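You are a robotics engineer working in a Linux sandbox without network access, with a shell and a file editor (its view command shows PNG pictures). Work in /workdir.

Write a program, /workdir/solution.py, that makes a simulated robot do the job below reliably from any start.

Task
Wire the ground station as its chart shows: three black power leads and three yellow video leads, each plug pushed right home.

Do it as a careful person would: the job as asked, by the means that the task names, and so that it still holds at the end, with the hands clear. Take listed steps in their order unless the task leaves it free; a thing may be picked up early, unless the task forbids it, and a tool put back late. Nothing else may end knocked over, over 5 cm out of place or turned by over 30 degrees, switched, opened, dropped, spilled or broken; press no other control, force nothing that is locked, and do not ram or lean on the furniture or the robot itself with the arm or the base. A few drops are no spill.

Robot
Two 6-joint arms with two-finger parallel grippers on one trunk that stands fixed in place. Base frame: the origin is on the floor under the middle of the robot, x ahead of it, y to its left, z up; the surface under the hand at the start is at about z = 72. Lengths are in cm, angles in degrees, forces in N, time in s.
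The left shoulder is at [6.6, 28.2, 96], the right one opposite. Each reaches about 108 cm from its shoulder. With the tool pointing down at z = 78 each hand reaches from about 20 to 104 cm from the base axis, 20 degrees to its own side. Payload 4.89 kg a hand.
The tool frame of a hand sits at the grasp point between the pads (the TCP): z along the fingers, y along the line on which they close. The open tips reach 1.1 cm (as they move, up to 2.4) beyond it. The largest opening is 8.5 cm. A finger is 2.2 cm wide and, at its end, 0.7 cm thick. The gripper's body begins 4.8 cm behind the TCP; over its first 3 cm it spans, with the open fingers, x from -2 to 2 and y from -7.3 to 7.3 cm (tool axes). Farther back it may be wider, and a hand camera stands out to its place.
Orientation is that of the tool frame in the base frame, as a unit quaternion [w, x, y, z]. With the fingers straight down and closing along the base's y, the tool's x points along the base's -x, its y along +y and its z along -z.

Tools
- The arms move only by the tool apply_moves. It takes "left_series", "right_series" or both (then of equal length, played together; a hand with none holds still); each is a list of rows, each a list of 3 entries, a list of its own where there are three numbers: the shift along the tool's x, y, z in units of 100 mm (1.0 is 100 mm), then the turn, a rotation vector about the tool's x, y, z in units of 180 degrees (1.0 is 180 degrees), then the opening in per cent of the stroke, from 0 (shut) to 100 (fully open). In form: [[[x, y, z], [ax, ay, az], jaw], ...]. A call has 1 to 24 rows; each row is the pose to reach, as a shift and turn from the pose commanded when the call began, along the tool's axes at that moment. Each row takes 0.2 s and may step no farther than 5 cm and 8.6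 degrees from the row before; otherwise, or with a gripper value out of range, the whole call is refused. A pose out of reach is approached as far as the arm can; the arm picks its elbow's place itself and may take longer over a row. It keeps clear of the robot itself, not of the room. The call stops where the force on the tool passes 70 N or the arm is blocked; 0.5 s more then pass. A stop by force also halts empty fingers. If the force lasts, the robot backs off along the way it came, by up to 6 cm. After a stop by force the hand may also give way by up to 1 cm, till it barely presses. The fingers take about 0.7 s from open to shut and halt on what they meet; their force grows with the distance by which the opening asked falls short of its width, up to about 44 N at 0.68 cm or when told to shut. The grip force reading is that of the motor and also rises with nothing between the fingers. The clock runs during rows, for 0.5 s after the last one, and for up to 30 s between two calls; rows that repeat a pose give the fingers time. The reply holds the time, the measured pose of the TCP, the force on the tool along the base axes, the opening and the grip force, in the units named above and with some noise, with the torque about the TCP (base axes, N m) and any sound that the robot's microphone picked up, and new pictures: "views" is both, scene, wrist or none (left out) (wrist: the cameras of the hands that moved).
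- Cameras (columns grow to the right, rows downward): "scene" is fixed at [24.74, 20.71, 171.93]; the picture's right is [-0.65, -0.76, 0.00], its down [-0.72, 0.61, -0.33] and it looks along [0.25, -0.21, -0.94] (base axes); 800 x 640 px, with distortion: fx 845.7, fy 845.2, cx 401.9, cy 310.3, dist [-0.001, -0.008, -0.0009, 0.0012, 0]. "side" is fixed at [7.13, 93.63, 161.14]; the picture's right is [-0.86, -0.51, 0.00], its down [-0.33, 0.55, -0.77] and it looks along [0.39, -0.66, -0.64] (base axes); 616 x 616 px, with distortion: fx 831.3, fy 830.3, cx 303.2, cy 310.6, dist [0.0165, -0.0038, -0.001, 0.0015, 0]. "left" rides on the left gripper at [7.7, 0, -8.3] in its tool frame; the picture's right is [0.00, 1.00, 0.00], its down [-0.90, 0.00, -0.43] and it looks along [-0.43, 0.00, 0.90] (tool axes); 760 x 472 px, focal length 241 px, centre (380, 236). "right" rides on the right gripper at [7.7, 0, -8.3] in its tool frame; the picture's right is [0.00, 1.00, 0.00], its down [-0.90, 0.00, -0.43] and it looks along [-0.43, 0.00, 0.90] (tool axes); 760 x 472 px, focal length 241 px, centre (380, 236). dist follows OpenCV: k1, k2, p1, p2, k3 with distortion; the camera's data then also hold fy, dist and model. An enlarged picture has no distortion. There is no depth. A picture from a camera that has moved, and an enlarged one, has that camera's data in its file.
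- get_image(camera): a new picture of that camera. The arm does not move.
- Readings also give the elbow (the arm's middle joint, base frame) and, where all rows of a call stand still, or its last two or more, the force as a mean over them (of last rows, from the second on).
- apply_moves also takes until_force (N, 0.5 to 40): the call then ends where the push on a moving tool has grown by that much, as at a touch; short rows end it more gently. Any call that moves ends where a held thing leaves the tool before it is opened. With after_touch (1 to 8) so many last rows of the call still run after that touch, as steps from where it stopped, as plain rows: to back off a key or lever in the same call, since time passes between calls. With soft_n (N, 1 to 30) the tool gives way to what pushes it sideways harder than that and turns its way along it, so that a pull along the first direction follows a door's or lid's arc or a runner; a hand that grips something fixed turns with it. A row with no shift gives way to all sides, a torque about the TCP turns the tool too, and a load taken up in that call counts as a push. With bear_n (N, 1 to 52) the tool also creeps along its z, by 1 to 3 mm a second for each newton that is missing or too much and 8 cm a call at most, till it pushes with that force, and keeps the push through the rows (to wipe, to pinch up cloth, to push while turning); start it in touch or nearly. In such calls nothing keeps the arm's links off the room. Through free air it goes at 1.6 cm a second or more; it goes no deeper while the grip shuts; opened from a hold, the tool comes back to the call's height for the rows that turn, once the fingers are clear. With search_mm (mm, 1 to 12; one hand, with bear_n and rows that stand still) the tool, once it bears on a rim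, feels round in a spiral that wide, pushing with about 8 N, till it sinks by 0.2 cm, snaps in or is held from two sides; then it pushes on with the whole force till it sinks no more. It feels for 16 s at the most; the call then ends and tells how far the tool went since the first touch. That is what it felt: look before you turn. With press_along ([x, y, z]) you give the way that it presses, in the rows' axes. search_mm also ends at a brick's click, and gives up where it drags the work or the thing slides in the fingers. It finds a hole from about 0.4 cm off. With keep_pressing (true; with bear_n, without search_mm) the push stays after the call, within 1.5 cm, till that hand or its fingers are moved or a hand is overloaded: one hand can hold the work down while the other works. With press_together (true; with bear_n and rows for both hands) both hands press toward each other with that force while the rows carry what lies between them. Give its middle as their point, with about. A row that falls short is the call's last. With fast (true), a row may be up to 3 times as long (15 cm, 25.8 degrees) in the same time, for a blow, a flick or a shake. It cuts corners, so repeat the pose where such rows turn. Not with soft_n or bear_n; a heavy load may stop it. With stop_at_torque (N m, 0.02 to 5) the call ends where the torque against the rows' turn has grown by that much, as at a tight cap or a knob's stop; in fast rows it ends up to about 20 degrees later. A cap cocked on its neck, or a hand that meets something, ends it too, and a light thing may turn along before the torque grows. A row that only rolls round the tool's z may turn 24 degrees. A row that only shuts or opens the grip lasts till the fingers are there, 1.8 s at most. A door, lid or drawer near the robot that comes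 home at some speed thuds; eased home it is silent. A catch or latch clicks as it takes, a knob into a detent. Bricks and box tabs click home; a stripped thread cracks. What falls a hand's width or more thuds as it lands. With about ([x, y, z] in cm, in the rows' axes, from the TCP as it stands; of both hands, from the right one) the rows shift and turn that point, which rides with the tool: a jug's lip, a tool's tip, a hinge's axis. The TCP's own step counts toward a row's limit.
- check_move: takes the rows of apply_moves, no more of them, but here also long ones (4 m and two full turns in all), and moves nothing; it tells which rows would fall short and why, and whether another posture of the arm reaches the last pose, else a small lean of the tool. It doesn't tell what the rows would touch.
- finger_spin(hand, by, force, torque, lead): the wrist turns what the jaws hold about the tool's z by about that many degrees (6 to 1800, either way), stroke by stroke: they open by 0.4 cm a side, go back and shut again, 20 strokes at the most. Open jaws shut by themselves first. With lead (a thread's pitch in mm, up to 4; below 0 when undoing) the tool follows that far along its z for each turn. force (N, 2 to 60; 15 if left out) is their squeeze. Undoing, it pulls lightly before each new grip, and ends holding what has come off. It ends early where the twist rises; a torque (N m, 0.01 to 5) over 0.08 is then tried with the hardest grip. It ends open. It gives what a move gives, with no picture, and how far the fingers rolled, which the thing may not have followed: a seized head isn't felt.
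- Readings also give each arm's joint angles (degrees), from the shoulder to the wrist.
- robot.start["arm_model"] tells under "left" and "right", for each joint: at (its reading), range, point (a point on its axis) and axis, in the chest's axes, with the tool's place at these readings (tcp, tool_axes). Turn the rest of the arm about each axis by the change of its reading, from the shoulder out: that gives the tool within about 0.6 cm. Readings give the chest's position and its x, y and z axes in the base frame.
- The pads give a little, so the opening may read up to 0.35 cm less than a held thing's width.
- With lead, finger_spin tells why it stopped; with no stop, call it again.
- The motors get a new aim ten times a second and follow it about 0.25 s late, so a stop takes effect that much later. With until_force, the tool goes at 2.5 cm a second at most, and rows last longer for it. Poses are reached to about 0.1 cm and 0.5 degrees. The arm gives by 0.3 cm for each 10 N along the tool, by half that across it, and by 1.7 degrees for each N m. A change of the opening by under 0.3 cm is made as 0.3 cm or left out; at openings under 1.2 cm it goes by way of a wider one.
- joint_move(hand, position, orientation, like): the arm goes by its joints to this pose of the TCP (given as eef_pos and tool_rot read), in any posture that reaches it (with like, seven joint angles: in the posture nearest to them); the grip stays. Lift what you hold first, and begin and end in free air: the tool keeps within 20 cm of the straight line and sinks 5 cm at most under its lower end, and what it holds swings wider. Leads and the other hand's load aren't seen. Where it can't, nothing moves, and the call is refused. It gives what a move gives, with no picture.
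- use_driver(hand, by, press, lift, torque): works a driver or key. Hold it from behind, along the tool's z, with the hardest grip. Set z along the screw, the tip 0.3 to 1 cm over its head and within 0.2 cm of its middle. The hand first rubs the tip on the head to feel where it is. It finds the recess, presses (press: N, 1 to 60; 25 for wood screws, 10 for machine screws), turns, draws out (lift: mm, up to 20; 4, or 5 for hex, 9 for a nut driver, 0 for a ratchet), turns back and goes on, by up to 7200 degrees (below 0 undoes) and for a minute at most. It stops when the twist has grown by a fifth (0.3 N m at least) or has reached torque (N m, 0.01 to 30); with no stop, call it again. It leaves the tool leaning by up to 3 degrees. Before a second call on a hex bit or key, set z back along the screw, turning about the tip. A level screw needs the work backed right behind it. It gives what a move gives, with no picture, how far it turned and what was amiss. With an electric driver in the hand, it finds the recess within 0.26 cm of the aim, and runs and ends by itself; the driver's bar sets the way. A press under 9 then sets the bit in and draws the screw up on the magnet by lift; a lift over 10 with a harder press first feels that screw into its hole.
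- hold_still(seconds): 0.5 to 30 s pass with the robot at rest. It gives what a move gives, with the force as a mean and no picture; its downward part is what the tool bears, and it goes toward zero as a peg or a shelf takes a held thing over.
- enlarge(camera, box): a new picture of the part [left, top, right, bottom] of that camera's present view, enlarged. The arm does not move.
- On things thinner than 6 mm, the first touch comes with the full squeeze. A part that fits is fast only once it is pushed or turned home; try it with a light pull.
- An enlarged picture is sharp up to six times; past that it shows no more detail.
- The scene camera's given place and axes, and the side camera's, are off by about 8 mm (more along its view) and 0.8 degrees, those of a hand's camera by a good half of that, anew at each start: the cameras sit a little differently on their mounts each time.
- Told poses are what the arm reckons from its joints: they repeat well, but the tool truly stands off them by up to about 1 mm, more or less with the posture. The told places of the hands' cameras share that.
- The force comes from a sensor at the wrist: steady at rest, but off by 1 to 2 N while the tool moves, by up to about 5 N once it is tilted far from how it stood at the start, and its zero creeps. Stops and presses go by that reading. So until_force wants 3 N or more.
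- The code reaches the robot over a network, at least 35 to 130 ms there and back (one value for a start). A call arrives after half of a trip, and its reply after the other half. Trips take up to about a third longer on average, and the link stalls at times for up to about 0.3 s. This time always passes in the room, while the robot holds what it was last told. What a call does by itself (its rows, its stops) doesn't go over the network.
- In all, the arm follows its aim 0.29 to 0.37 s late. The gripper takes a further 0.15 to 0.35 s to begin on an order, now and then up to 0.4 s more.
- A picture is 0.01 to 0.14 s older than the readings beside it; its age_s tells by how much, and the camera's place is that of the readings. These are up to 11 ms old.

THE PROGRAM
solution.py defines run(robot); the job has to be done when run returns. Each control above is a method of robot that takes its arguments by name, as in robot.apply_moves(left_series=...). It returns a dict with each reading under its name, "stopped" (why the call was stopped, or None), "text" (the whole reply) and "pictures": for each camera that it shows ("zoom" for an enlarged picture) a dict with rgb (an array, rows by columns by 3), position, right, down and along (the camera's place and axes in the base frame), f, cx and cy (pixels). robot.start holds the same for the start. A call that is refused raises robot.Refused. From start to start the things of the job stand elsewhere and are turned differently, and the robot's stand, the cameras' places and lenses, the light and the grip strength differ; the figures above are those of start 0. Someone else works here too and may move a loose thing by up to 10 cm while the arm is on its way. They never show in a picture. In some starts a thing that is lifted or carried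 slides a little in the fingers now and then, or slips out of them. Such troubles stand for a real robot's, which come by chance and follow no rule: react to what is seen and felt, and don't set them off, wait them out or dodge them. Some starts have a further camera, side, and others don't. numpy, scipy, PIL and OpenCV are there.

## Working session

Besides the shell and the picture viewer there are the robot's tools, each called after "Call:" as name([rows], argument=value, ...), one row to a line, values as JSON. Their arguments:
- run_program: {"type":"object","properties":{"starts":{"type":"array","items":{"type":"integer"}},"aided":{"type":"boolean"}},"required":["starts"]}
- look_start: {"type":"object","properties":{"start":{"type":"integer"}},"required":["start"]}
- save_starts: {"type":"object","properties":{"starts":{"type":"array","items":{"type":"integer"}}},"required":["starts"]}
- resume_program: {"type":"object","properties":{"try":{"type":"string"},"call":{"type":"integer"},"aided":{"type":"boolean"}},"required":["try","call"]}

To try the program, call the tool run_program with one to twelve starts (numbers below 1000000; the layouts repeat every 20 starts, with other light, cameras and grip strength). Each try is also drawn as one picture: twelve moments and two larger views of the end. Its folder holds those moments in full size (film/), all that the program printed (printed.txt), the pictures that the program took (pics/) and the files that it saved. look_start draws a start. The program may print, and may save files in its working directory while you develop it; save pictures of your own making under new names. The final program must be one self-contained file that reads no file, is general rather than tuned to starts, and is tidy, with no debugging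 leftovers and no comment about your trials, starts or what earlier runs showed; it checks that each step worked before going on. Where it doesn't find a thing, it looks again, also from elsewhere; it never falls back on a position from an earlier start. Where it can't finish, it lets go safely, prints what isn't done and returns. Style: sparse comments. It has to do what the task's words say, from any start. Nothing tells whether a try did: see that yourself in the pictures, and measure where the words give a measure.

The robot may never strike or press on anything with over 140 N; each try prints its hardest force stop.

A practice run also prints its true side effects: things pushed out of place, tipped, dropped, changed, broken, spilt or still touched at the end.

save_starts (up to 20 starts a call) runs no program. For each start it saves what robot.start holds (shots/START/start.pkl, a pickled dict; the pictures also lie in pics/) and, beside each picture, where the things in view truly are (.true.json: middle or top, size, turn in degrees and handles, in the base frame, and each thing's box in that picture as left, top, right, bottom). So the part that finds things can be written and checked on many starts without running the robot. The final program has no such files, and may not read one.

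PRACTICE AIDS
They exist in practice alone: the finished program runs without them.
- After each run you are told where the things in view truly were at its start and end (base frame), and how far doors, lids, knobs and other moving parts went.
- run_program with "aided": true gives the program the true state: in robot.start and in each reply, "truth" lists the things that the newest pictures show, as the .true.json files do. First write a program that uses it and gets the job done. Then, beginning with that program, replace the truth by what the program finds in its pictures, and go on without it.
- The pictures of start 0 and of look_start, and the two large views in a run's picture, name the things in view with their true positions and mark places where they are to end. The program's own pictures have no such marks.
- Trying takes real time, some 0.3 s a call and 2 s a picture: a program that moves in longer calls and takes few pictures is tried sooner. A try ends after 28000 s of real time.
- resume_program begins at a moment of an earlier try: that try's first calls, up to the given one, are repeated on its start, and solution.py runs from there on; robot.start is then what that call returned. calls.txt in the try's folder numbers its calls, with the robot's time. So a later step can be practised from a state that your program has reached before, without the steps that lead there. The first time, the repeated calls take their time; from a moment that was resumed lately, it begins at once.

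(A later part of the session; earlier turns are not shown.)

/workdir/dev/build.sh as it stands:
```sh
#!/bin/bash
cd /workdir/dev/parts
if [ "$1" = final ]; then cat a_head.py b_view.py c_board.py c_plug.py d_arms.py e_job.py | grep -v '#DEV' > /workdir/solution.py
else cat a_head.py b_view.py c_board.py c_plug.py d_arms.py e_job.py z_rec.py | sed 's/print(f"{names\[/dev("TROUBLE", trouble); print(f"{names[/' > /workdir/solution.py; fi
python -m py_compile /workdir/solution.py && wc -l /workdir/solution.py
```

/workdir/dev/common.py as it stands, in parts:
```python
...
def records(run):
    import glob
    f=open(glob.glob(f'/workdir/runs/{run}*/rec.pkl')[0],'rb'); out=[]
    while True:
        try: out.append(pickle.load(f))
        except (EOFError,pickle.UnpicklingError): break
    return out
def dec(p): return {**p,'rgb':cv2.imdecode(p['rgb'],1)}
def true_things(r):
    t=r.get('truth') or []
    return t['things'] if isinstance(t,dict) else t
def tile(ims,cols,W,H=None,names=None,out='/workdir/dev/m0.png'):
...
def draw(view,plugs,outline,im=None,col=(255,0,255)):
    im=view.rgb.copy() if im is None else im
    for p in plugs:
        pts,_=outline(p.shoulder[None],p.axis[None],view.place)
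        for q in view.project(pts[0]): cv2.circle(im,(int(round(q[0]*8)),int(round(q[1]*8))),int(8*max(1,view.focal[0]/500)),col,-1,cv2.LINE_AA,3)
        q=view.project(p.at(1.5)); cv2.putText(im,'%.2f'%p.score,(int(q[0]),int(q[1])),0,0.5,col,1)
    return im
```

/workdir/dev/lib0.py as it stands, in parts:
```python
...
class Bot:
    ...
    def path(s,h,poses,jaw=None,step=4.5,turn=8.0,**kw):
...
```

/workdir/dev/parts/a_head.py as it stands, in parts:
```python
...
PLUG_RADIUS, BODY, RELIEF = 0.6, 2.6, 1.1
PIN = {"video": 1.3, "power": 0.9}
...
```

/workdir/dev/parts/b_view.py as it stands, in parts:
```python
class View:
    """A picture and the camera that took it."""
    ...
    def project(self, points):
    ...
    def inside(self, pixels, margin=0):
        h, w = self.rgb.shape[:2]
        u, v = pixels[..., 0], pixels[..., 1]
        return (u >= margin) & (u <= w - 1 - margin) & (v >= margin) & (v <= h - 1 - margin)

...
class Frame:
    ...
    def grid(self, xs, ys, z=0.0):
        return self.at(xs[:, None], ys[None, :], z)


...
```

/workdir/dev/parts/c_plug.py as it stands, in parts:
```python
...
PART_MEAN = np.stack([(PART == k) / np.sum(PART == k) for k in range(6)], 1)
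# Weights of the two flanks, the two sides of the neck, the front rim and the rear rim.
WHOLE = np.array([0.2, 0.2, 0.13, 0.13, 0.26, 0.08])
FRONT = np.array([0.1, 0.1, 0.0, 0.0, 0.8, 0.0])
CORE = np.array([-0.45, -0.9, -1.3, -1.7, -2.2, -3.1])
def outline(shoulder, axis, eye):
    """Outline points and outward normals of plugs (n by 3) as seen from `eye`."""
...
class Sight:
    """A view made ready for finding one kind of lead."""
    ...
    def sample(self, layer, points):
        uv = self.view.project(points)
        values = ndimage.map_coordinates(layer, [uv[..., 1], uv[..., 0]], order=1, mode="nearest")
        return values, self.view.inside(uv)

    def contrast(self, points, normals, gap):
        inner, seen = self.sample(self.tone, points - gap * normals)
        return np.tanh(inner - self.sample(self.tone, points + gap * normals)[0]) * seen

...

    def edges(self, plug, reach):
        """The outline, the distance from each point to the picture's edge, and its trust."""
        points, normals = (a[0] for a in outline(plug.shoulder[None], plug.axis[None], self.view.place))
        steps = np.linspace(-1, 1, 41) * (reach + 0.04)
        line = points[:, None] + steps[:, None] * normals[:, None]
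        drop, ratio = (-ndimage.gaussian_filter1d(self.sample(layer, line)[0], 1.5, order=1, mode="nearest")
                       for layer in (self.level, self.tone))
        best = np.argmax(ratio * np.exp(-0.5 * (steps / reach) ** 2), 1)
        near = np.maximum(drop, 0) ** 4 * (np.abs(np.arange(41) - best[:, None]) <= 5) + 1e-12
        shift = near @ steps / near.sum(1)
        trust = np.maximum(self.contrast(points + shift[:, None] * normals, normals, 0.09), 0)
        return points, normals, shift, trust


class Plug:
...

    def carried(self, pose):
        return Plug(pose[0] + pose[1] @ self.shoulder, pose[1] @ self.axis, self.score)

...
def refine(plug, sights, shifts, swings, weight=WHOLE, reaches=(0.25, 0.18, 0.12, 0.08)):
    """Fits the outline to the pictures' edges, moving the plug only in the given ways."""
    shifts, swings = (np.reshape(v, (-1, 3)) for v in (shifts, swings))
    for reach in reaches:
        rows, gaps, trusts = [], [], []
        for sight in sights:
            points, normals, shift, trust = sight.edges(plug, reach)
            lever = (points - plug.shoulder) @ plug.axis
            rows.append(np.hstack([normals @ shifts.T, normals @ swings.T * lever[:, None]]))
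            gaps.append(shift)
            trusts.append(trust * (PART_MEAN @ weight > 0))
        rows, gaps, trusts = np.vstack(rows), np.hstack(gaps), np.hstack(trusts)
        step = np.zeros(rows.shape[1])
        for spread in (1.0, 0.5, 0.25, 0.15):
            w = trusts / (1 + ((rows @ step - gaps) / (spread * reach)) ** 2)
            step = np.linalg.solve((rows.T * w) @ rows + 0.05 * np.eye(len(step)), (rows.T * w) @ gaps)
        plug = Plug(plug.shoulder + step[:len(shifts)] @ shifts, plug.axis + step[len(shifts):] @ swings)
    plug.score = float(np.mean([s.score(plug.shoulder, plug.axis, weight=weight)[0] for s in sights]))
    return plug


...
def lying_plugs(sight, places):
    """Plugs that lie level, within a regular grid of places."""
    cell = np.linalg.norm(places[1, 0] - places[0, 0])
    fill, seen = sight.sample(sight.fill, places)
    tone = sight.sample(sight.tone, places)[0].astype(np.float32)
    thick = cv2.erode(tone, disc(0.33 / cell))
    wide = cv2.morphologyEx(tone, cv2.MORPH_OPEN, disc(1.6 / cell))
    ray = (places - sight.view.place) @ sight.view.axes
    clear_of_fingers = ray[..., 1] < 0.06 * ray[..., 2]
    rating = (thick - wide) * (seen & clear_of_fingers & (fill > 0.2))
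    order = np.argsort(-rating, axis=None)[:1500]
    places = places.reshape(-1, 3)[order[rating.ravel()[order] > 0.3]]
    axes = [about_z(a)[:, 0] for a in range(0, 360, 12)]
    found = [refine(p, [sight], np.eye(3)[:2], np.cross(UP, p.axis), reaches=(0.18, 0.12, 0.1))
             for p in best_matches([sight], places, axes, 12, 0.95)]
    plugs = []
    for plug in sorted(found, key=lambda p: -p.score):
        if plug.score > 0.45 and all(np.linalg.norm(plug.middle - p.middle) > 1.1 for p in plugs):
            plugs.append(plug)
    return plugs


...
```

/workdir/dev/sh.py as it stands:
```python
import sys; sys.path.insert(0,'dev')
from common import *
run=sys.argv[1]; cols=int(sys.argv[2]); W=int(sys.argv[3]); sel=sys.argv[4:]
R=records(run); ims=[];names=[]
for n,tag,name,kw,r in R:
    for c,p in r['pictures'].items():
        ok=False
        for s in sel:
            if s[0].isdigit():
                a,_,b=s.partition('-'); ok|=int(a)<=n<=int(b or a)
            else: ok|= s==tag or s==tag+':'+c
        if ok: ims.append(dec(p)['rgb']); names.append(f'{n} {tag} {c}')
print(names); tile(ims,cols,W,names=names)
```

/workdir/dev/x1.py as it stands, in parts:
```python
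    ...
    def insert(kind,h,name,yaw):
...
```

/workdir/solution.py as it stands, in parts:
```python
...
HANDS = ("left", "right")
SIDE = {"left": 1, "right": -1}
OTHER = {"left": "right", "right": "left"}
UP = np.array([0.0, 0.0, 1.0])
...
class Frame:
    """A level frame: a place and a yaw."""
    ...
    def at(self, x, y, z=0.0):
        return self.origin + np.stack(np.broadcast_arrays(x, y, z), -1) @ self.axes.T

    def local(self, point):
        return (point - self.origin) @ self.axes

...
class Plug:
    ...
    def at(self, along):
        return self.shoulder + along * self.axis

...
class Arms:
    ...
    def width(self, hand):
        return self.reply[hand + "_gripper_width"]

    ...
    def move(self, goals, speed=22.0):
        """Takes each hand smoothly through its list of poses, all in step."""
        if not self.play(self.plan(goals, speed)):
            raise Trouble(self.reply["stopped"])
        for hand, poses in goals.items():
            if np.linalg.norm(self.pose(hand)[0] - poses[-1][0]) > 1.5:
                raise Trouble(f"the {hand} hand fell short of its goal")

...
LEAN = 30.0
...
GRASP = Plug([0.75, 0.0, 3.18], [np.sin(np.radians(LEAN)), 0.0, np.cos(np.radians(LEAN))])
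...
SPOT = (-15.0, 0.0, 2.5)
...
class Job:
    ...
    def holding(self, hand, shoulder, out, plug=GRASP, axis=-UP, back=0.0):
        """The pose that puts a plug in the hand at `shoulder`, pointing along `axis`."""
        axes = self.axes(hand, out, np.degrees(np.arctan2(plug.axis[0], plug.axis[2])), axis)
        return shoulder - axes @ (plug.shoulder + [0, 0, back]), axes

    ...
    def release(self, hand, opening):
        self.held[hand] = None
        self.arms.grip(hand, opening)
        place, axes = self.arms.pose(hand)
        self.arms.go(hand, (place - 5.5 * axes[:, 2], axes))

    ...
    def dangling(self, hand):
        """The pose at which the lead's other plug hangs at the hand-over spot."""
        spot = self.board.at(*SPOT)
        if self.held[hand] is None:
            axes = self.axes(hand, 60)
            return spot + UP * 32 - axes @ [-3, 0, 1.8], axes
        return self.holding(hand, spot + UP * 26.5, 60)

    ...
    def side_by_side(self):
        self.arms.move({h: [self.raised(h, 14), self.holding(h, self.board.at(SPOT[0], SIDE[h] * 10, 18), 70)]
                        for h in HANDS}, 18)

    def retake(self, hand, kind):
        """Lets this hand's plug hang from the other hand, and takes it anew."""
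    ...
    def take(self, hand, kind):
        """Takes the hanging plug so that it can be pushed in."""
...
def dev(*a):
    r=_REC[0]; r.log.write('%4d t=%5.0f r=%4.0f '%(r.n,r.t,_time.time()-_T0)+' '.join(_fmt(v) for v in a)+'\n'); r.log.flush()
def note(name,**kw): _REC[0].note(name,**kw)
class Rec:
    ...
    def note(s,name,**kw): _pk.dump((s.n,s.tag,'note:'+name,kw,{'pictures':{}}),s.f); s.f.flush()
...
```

View /workdir/dev/m0.png

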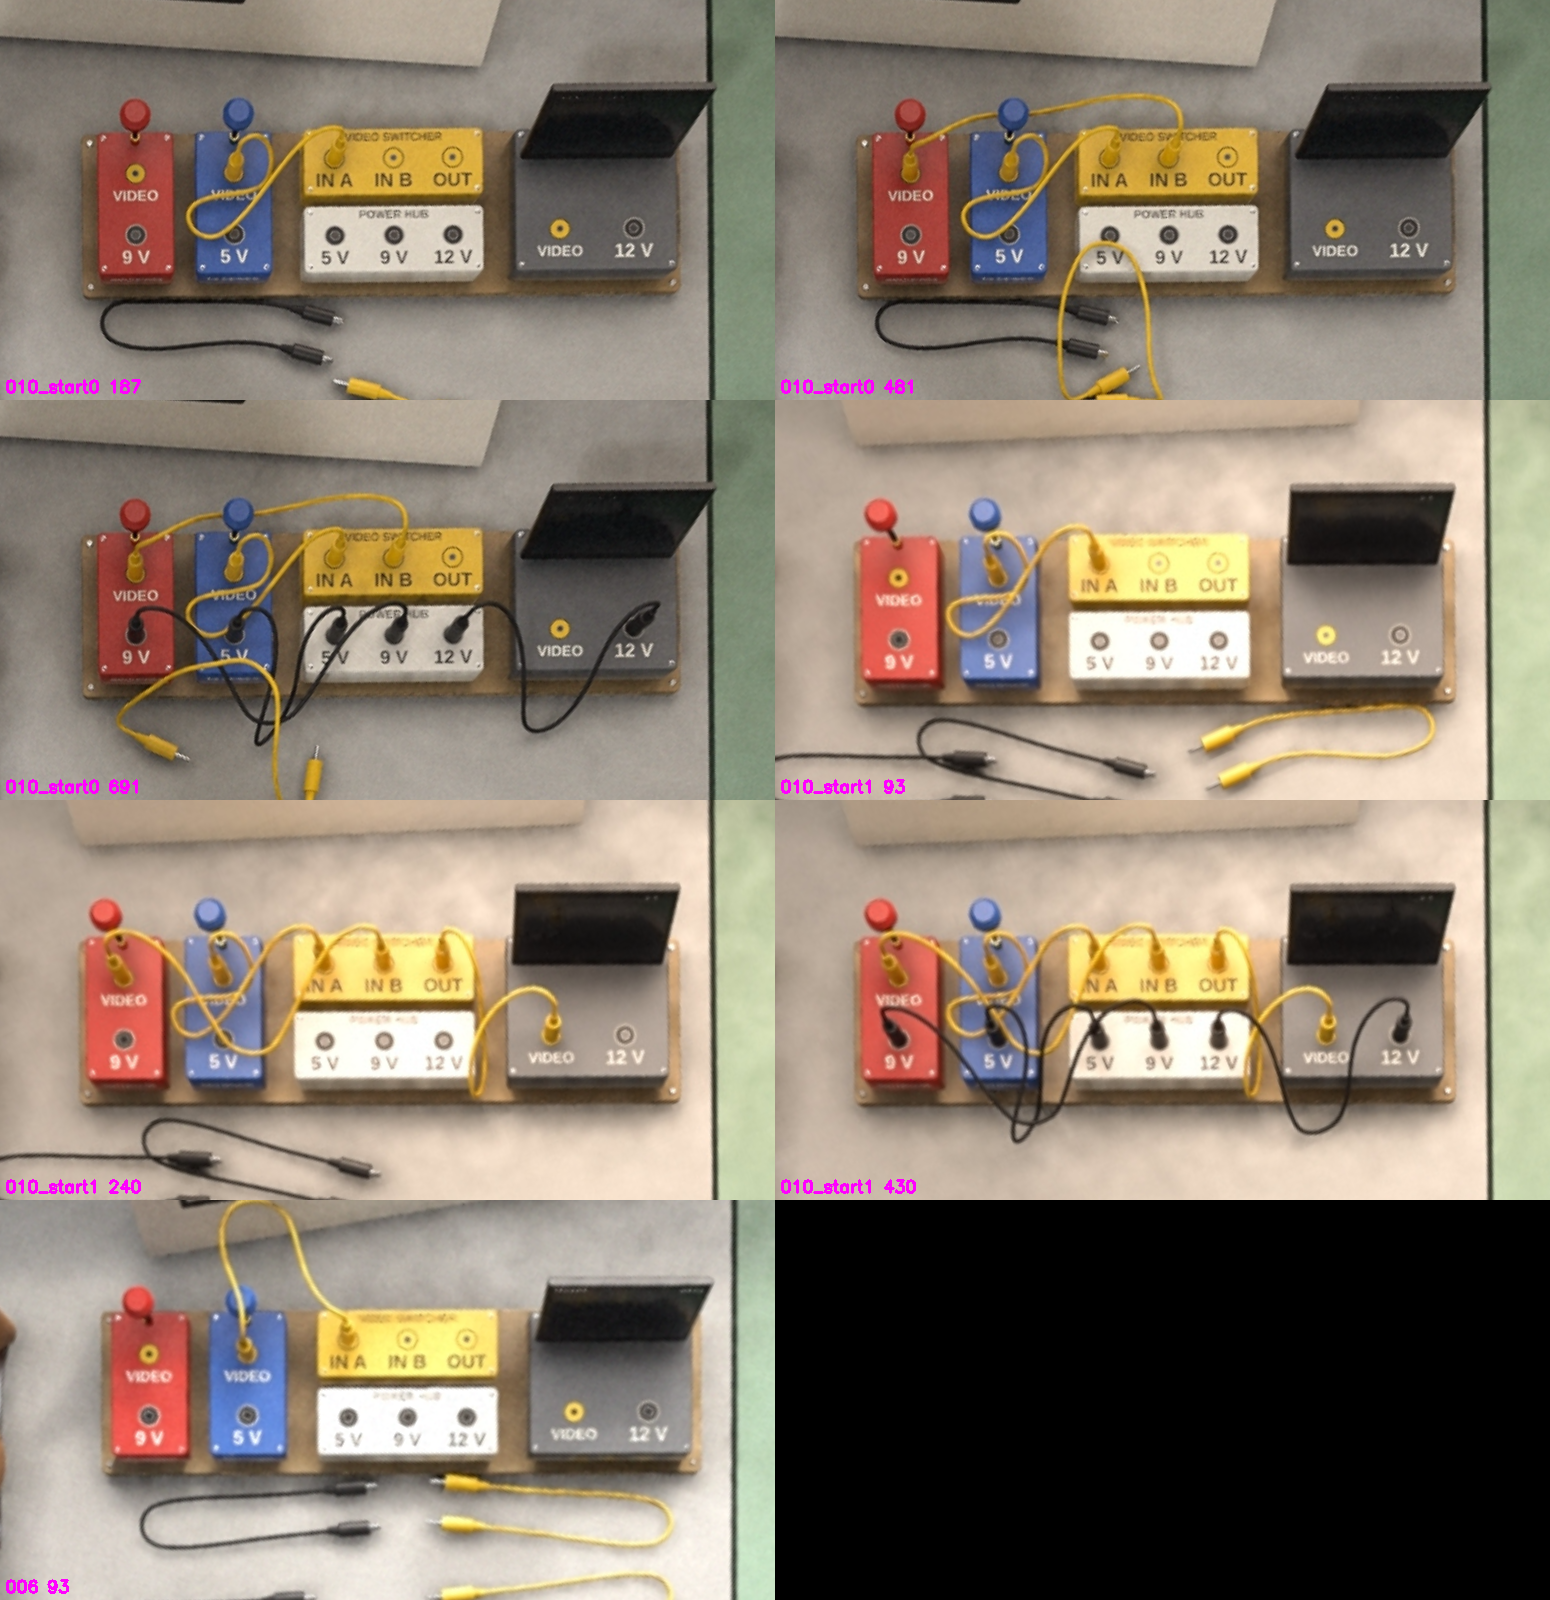

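```bash
cd /workdir; cat > dev/res.py <<'E'
import sys; sys.path.insert(0,'dev')
from common import *
import os
run,snip=sys.argv[1:3]
os.system('dev/build.sh')
cal=[r[3] for r in records(run) if r[2]=='note:cal'][-1]
s=open('solution.py').read()
s+=f'''

def run(robot):
    robot=Rec(robot); job=Job(robot); arms=job.arms
    arms.mount={{h:np.array(v) for h,v in { {h:v.tolist() for h,v in cal['mount'].items()} }.items()}}
    job.boards={{h:Frame(*v) for h,v in { {h:(v[0].tolist(),v[1]) for h,v in cal['boards'].items()} }.items()}}
    job.board=job.boards['right']
    note('cal', mount=arms.mount, boards={{h: (b.origin, b.yaw) for h, b in job.boards.items()}})
    for h in HANDS:
        if arms.width(h)<1.5: arms.opening[h]=0
    def truth(cam='scene'):
        r=robot.get_image(camera=cam); T=r['truth']; T=T['things'] if isinstance(T,dict) else T
        dev('truth',[(t['name'][0],job.board.local(np.array(t['centre'])),t['tilt']) for t in T if 'plug' in t['name'] and t['centre'][2]>73.5])
    def experiment():
'''+''.join('        '+l for l in open(snip))+'''
    try: experiment()
    except Trouble as t: dev('TROUBLE',t)
'''
open('solution.py','w').write(s)
E
cat > dev/e1.py <<'E'
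job.held['right']=GRASP
kind='video'
def dang(phi):
    def f(hand):
        axes=job.axes(hand,60,LEAN-phi)
        return job.board.at(*SPOT)+UP*(26.5+phi/22)-axes@(GRASP.at(-3.7)*[1,0,1])+UP*3.7*np.cos(np.radians(phi)),axes
    return f
h='left'
for phi in (75,50,0):
    job.dangling=dang(phi)
    dev('PHI holder',OTHER[h],phi)
    job.side_by_side()
    arms.move({OTHER[h]:[job.dangling(OTHER[h])], h:[job.holding(h, job.board.at(SPOT[0], SIDE[h]*2, SPOT[2]+5), 70)]},16)
    dev('joints',arms.reply['left_joint angles'],arms.reply['right_joint angles'])
    truth()
    job.release(h,5.0); job.take(h,kind)
    h=OTHER[h]
job.dangling=dang(75); job.retake(h,kind)
E
python dev/res.py 010_start1 dev/e1.py; sed -n '50,56p' runs/010_start1/calls.txt | cut -c1-150
```

```text
964 /workdir/solution.py
50 117.3 s apply_moves
51 117.4 s enlarge
52 118.4 s apply_moves
53 120.2 s apply_moves
54 120.3 s enlarge
55 123.9 s apply_moves
56 126.2 s apply_moves
```

Call:
resume_program(try="010_start1", call=53, aided=true)

```text
start 1: the program ran to its end; ended at 295 s after 102 calls; force stops 0; side effects: none; picture: runs/011_start1/film.png
truly, at the start (base frame, cm): power lead middle [38.8, 16.6, 72.2]; power plug middle [40.5, 6.4, 72.6], turned 19.0 degrees; power plug middle [43.7, 7.5, 72.6], turned 19.0 degrees; power lead middle [55.3, 25.9, 72.3]; power plug middle [53.2, 15.7, 72.6], turned -48.0 degrees; power plug middle [56.8, 15.5, 72.6], turned 164.0 degrees; power lead middle [57.0, 12.6, 72.3]; power plug middle [52.7, 3.1, 72.6], turned -174.0 degrees; power plug middle [56.0, 2.2, 72.6], turned -114.0 degrees; video lead middle [40.0, -21.3, 72.3]; video plug middle [39.9, -10.6, 72.6], turned -42.0 degrees; video plug middle [43.3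, -11.2, 72.6], turned -155.0 degrees; video lead middle [48.8, -13.5, 72.3]; video plug middle [44.8, -3.6, 72.6], turned -21.0 degrees; video plug middle [48.1, -2.9, 72.6], turned -133.0 degrees; video lead middle [59.0, -15.7, 72.2]
truly, at the end (base frame, cm): power lead middle [38.8, 16.6, 72.2]; power plug middle [40.5, 6.4, 72.6], turned 19.0 degrees; power plug middle [43.7, 7.5, 72.6], turned 19.0 degrees; power lead middle [55.3, 25.9, 72.3]; power plug middle [53.2, 15.7, 72.6], turned -48.0 degrees; power plug middle [56.8, 15.5, 72.6], turned 164.0 degrees; power lead middle [57.0, 12.6, 72.2]; power plug middle [52.6, 3.1, 72.6], turned -16.0 degrees; power plug middle [56.1, 2.2, 72.6], turned 166.0 degrees; video lead middle [40.0, -21.3, 72.3]; video plug middle [39.9, -10.6, 72.6], turned -42.0 degrees; video plug middle [43.3, -11.2, 72.6], turned -155.0 degrees; video lead middle [51.6, -5.2, 73.3]; video plug middle [53.6, 2.3, 73.3], turned 70.0 degrees; video plug middle [50.8, -0.2, 72.6], turned 106.0 degrees; video lead middle [59.0, -15.7, 72.2]
```

```bash
cd /workdir; cat runs/011_start1/log.txt | cut -c1-200; python dev/sh.py 011 4 400 watch take | cut -c1-100
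```

```text
   0 t=    0 r=  63 PHI holder right 75
   2 t=  128 r=  73 joints (19.10, 20.70, 0.00, 124.20, 164.70, 67.00, -47.20) (36.60, 43.30, 0.00, 36.80, 37.90, 106.30, -16.90)
   3 t=  128 r=  75 truth ((v, [-14.98 2.05 8.78], 61), (v, [-16.37 -2.25 32.78], 74))
  12 t=  140 r=  90 hanging left [-16.29 0.54 -1.78] [-0.24 0.00 -0.97] (0.56, 0.07, 0.76)
  14 t=  143 r=  95 close [0.09 -0.06 0.29] [0.00] [0.11 0.07 -0.03] 0.00
  22 t=  155 r= 106 hanging left [-14.84 2.59 0.08] [-0.25 0.03 -0.97] (0.99, 0.99, 0.98)
  24 t=  158 r= 109 close [0.02 0.02 -0.04] [0.92] [0.13 -0.05 0.02] 0.98
  27 t=  161 r= 113 grasp left [0.02 -0.10 0.04] 0.99 1.25
  27 t=  161 r= 113 PHI holder left 50
  30 t=  172 r= 127 joints (34.10, 25.70, 0.00, 62.80, 70.10, 98.90, -24.40) (18.40, 20.20, 0.00, 124.90, 164.80, 66.90, -47.60)
  31 t=  172 r= 129 truth ((v, [-15.98 1.75 32.08], 51), (v, [-14.97 -2.05 8.68], 0))
  40 t=  184 r= 144 hanging right [-15.39 -2.10 0.10] [-0.00 -0.20 -0.98] (0.07, 0.62, 0.25)
  47 t=  194 r= 155 hanging right [-15.90 -2.39 1.07] [-0.02 0.39 -0.92] (0.98, 0.95, 0.94)
  49 t=  198 r= 158 close [-0.02 0.09 -0.06] [0.94] [-0.00 -0.02 -0.02] 0.93
  52 t=  200 r= 161 grasp right [0.01 0.01 0.02] 0.98 1.25
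  52 t=  200 r= 161 PHI holder right 0
  54 t=  208 r= 171 joints (19.30, 20.80, 0.00, 124.20, 164.90, 67.30, -47.20) (22.50, 1.20, 0.00, 109.80, 135.60, 72.00, -33.80)
  55 t=  208 r= 173 truth ((v, [-14.98 1.95 8.58], 1), (v, [-15.08 -0.05 30.18], 1))
  64 t=  220 r= 187 hanging left [-15.69 2.59 2.40] [0.00 -0.56 -0.83] (0.96, 0.85, 0.93)
  66 t=  224 r= 191 close [0.13 -0.10 0.35] [0.95] [0.00 0.00 -0.00] 0.95
  69 t=  227 r= 194 grasp left [0.01 -0.04 0.03] 0.98 1.25
  88 t=  260 r= 230    [watch] right hand out of reach, approached as far as the arm can: row 11 (row 11: the arm would meet the other arm; s
 102 t=  295 r= 262 TROUBLE the hanging plug could not be taken
['8 watch zoom', '10 watch zoom', '12 watch zoom', '14 take zoom', '18 watch zoom', '20 watch zoom',
```

View /workdir/dev/m0.png

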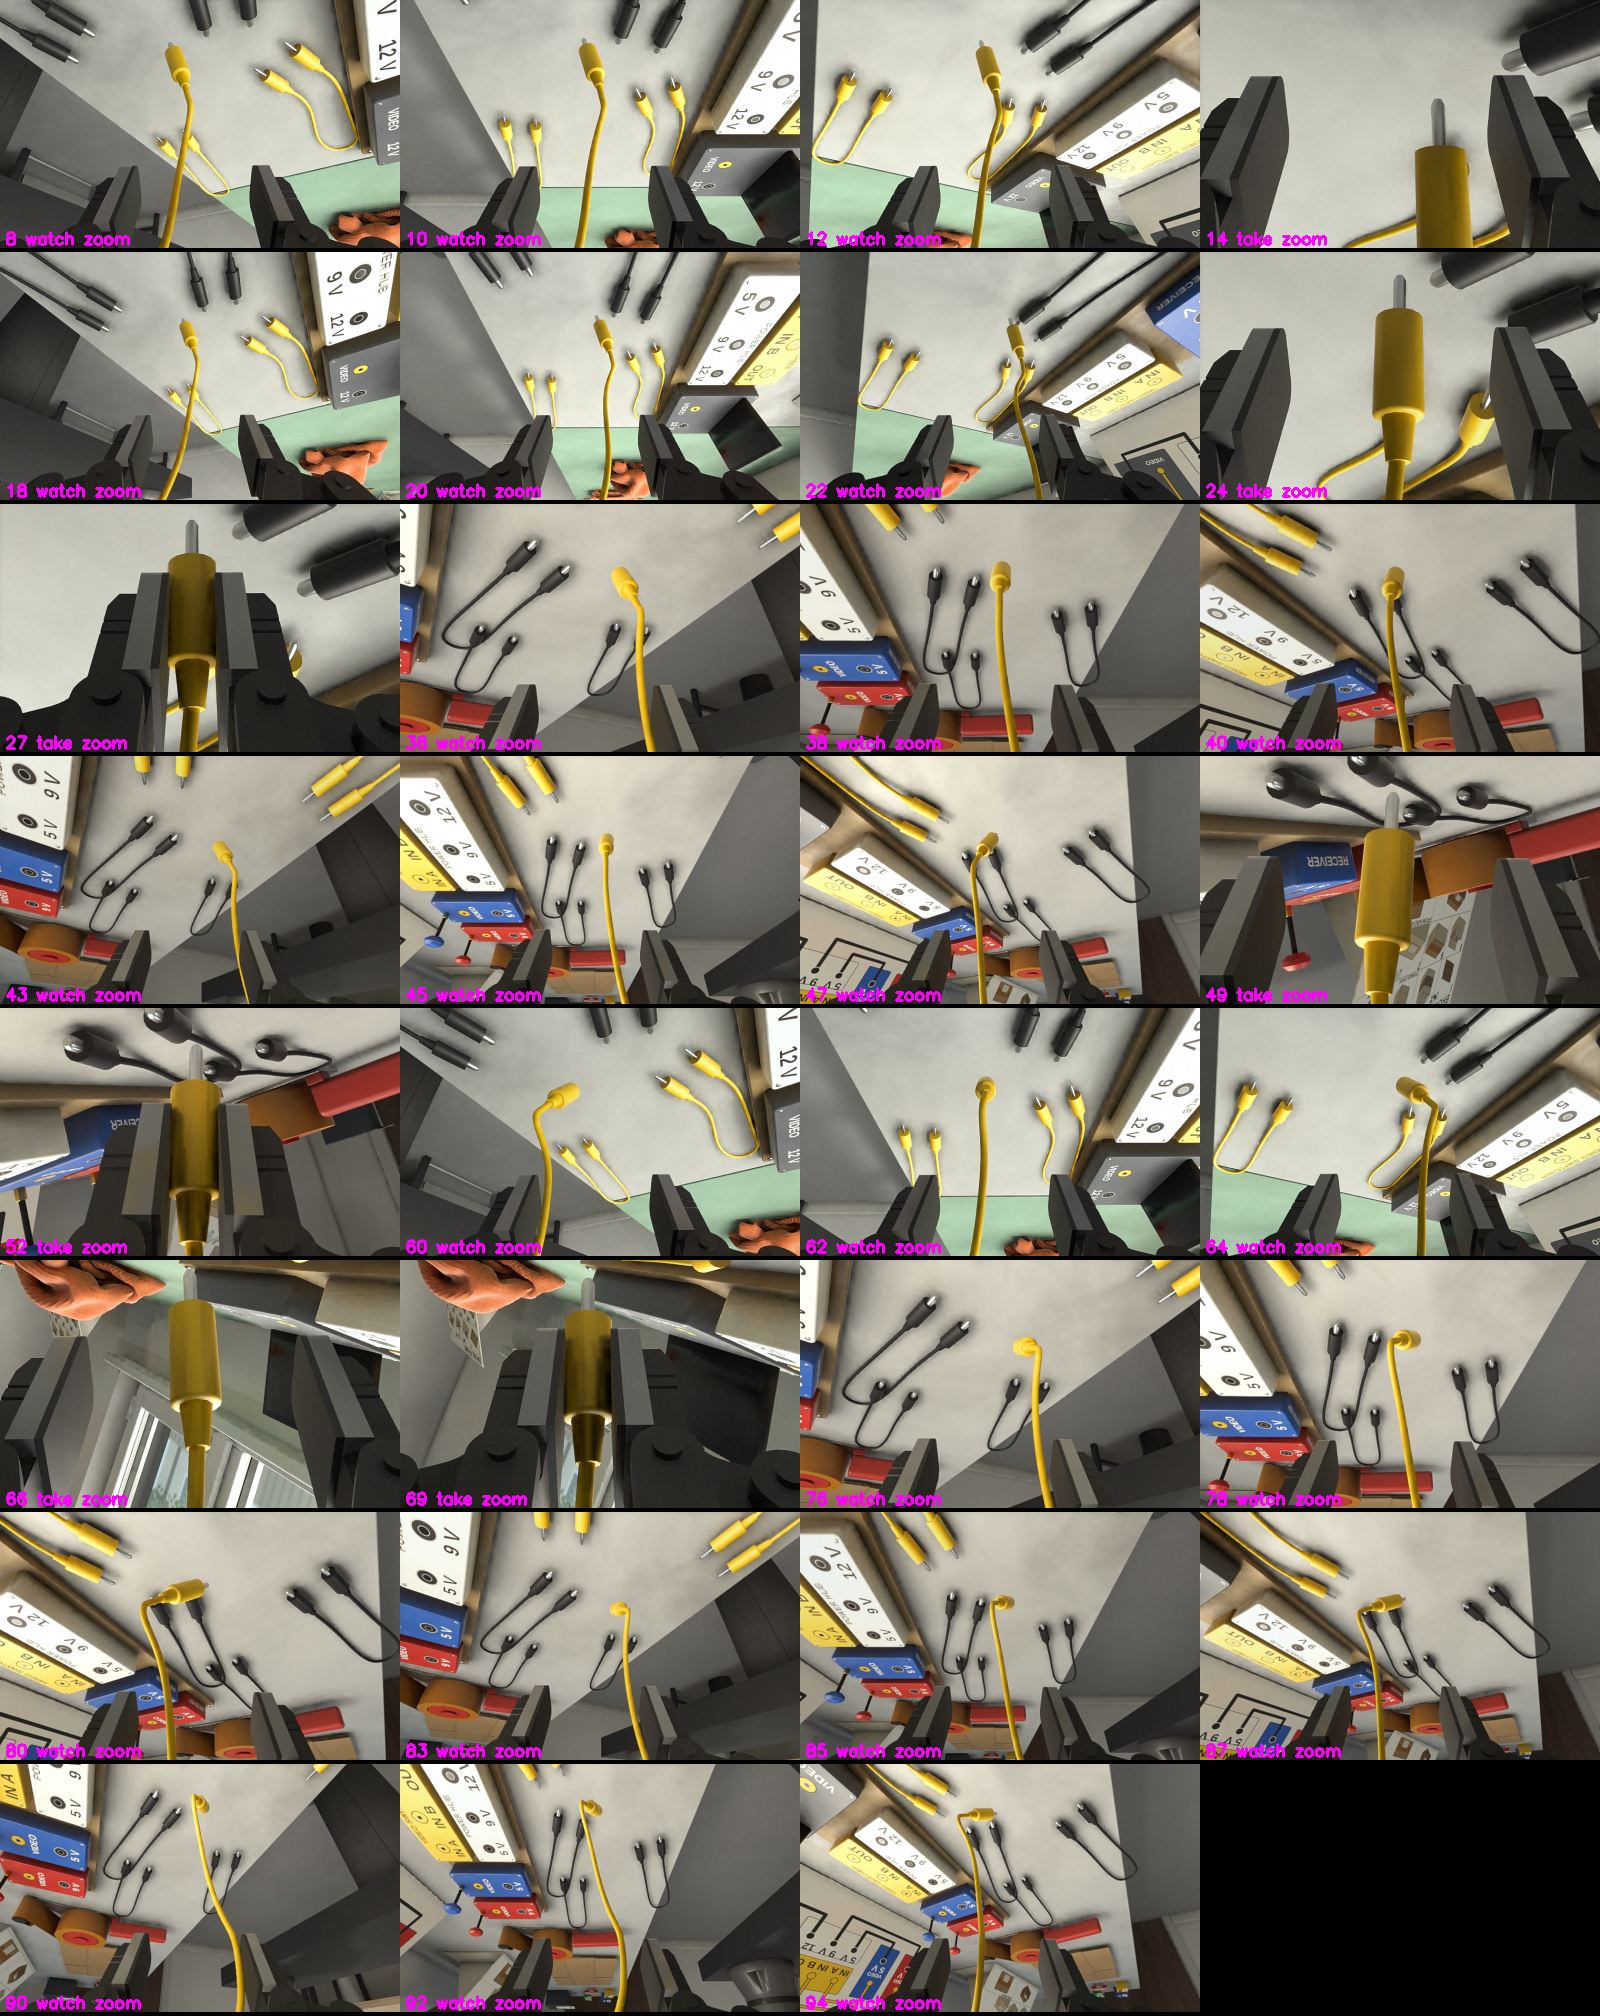

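```bash
cd /workdir; cat > dev/t6.py <<'E'
import sys,time; sys.path.insert(0,'dev')
from common import *
exec(''.join(open('dev/parts/'+f).read() for f in('a_head.py','b_view.py','c_board.py','c_plug.py','d_arms.py')))
ims=[];names=[]
for a in sys.argv[1:]:
    run,kind,ns=a.split(':'); R=records(run); cal=[r[3] for r in R if r[2]=='note:cal'][-1]
    for n,tag,name,kw,r in R:
        if name=='enlarge' and str(n) in ns.split(','):
            h=kw['camera']; v=View(dec(r['pictures']['zoom']),cal['mount'][h]); B=Frame(*cal['boards'][h])
            P=lying_plugs(Sight(v,kind),B.grid(np.arange(-29,-4.5,.2),np.arange(-30,35,.2),-2.8))
            ims.append(draw(v,P,outline)); names.append(f'{run} {n}')
tile(ims,2,760,472,names=names)
E
python dev/t6.py 010_start1:power:246,310 010_start0:power:487,561 010_start0:video:341,353
```

```text
(no output)
```

View /workdir/dev/m0.png

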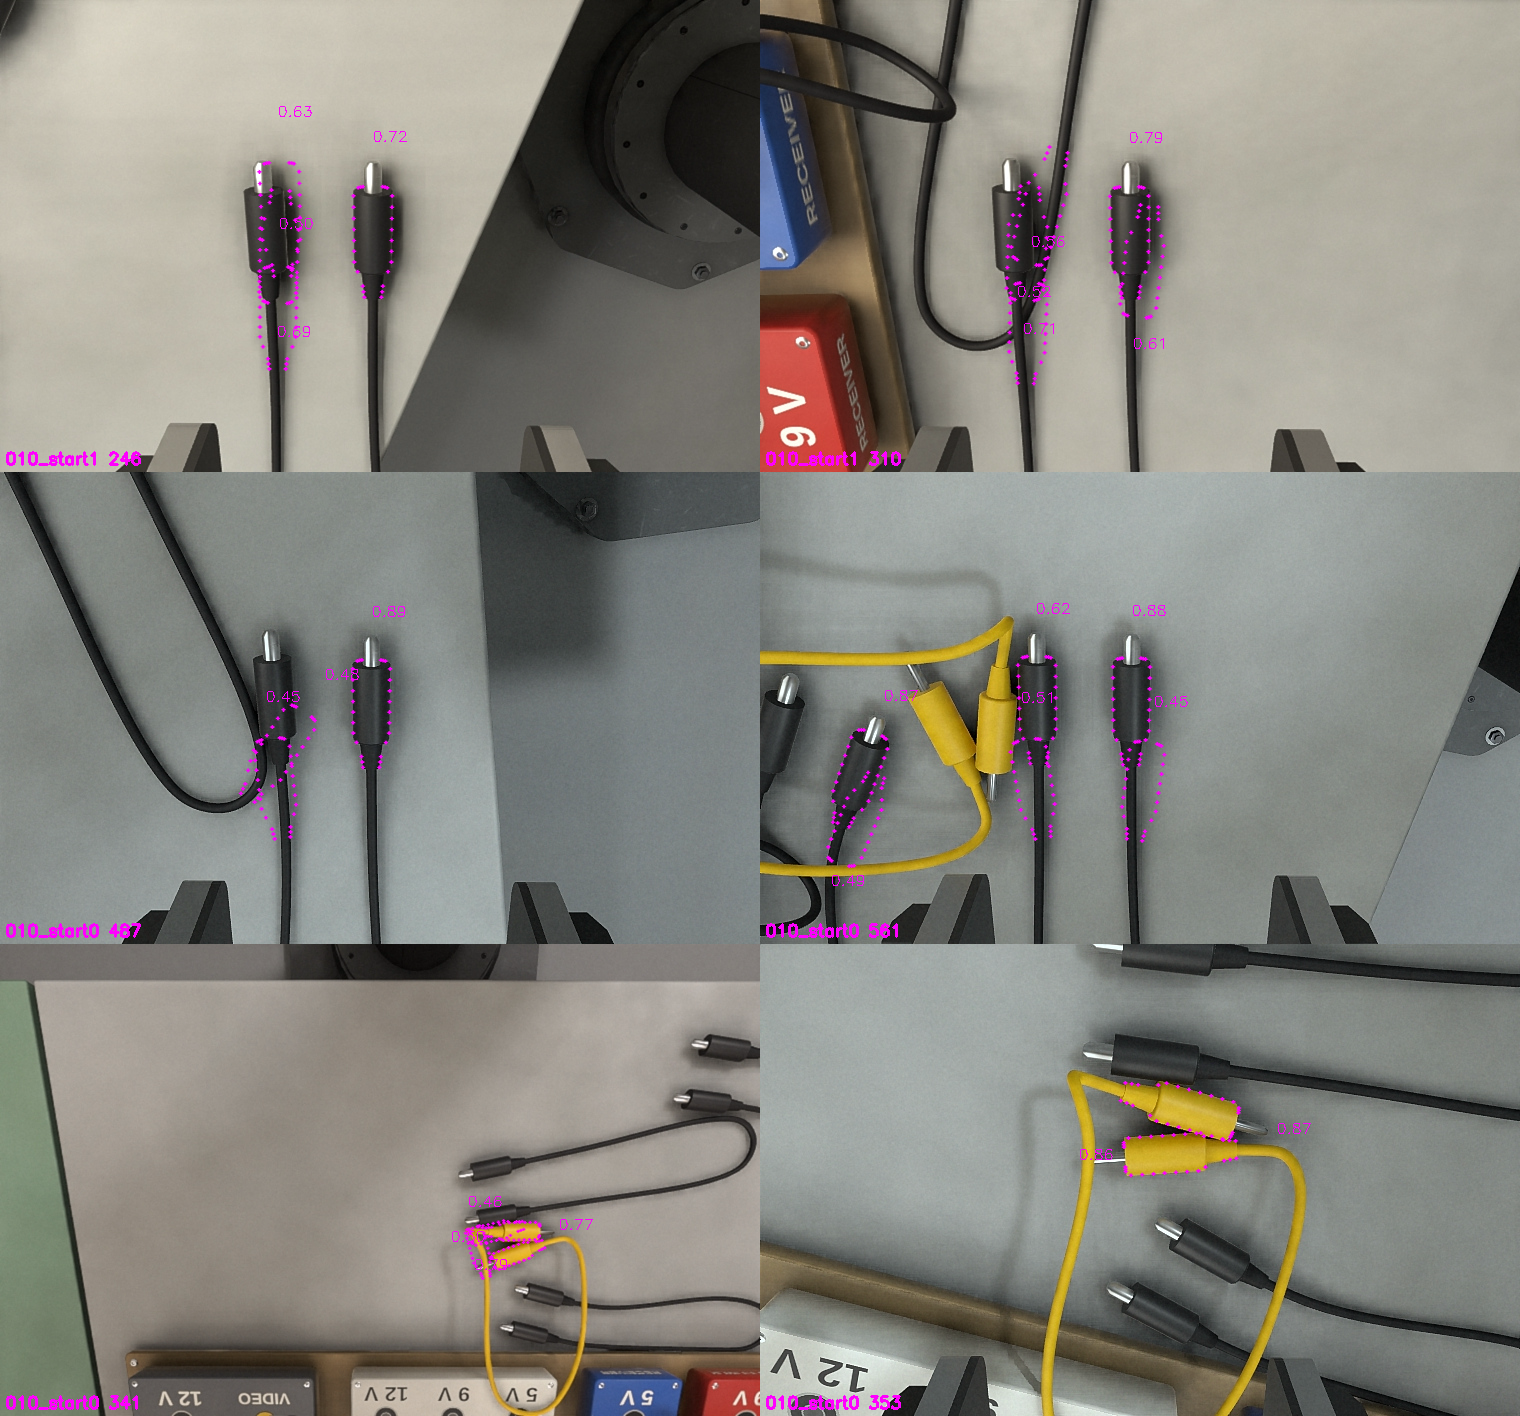

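```bash
cd /workdir; python - <<'E'
s=open('dev/parts/c_plug.py').read()
a=s.index('    def contrast('); b=s.index('    def edges(')
s=s[:a]+'''    def contrast(self, points, normals, gap, core=-np.inf):
        """The step in tone across edges whose inner side is about as strong as `core`."""
        inner, seen = self.sample(self.tone, points - gap * normals)
        outer = self.sample(self.tone, points + gap * normals)[0]
        return np.tanh(inner - outer) * seen * np.clip(1.6 + 1.4 * (inner - core), 0, 1)

    def score(self, shoulder, axis, gap=0.13, weight=WHOLE):
        """How well plugs at these poses match the picture, 1 at best."""
        shoulder, axis = np.broadcast_arrays(np.atleast_2d(shoulder), np.atleast_2d(axis))
        line = shoulder[:, None] + CORE[:, None] * axis[:, None]
        fill, seen = self.sample(self.fill, line)
        core = np.median(self.sample(self.tone, line)[0], -1, keepdims=True)
        parts = self.contrast(*outline(shoulder, axis, self.view.place), gap, core) @ PART_MEAN
        pin = self.sample(self.tone, shoulder[:, None] + np.array([[0.5], [0.75]]) * axis[:, None])[0]
        parts = np.hstack([parts, np.tanh(core - pin).max(-1, keepdims=True)])
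        return np.exp(np.log(0.1 + 0.9 * np.maximum(parts, 0)) @ weight) * (fill * seen).mean(-1)

'''+s[b:]
s=s.replace('''the front rim and the rear rim.
WHOLE = np.array([0.2, 0.2, 0.13, 0.13, 0.26, 0.08])
FRONT = np.array([0.1, 0.1, 0.0, 0.0, 0.8, 0.0])''','''the front rim, the rear rim and the pin.
WHOLE = np.array([0.17, 0.17, 0.11, 0.11, 0.22, 0.08, 0.14])
FRONT = np.array([0.1, 0.1, 0.0, 0.0, 0.8, 0.0, 0.0])''').replace('PART_MEAN @ weight > 0','PART_MEAN @ weight[:-1] > 0')
s=s.replace('axes, 12, 0.95)]','axes, 20, 0.65)]')
s=s.replace('''all(np.linalg.norm(plug.middle - p.middle) > 1.1 for p in plugs)''','''not any(plug.overlaps(p) for p in plugs)''')
s=s.replace('''    def carried(self''','''    def overlaps(self, other):
        along = np.linspace(-0.3, -BODY, 5)[:, None]
        return np.linalg.norm(self.at(along)[:, None] - other.at(along), axis=-1).min() < 0.75

    def carried(self''')
open('dev/parts/c_plug.py','w').write(s)
E
cat > dev/t7.py <<'E'
import sys,time; sys.path.insert(0,'dev')
from common import *
exec(''.join(open('dev/parts/'+f).read() for f in('a_head.py','b_view.py','c_board.py','c_plug.py','d_arms.py')))
TP={k:[] for k in PIN};FP={k:[] for k in PIN}
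for run in sys.argv[1:]:
    R=records(run); cal=[r[3] for r in R if r[2]=='note:cal'][-1]; last=-9
    for i,(n,tag,name,kw,r) in enumerate(R):
        if name=='enlarge' and tag in('choose_plug','pick'):
            if run=='010_start0' and 354<n<480: continue
            h=kw['camera']; v=View(dec(r['pictures']['zoom']),cal['mount'][h]); B=Frame(*cal['boards'][h])
            T=true_things(r) or true_things(R[i+1][4])
            for kind in PIN:
                C=[np.array(t['centre']) for t in T if t['name']==kind+' plug' and t['centre'][2]<73.5]
                if kind=='video' and len(T)>=16: continue
                P=lying_plugs(Sight(v,kind),B.grid(np.arange(-28,-5,.2),np.arange(-30,35,.2),-2.8))
                cs=[p.at(-(BODY+RELIEF-PIN[kind])/2) for p in P]
                for p,c in zip(P,cs):
                    d=min([np.linalg.norm((c-t)[:2]) for t in C],default=9)
                    (TP if d<0.6 else FP)[kind].append((round(p.score,2),run[-2:],n,round(d,1)))
                for t in C:
                    q=(t-v.place)@v.axes
                    if v.inside(v.project(t),60) and q[1]<0 and min([np.linalg.norm((c-t)[:2]) for c in cs],default=9)>0.6: TP[kind].append((0,run[-2:],n,B.local(t)[:2].round()))
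for k in PIN:
    s=np.array([t[0] for t in TP[k]]); print(k,'true',len(s),np.percentile(s,[5,10,25,50,75]),sorted(TP[k],key=lambda t:t[0])[:14]); print(k,'false',len(FP[k]),sorted(FP[k],reverse=True)[:10])
E
python dev/t7.py 010_start0 010_start1 | sed 's/np.float64//g; s/array//g'
```

```text
Traceback (most recent call last):
  File "/workdir/dev/t7.py", line 24, in <module>
    s=np.array([t[0] for t in TP[k]]); print(k,'true',len(s),np.percentile(s,[5,10,25,50,75]),sorted(TP[k],key=lambda t:t[0])[:14]); print(k,'false',len(FP[k]),sorted(FP[k],reverse=True)[:10])
                                                             ~~~~~~~~~~~~~^^^^^^^^^^^^^^^^^^^
IndexError: index -1 is out of bounds for axis 0 with size 0
```

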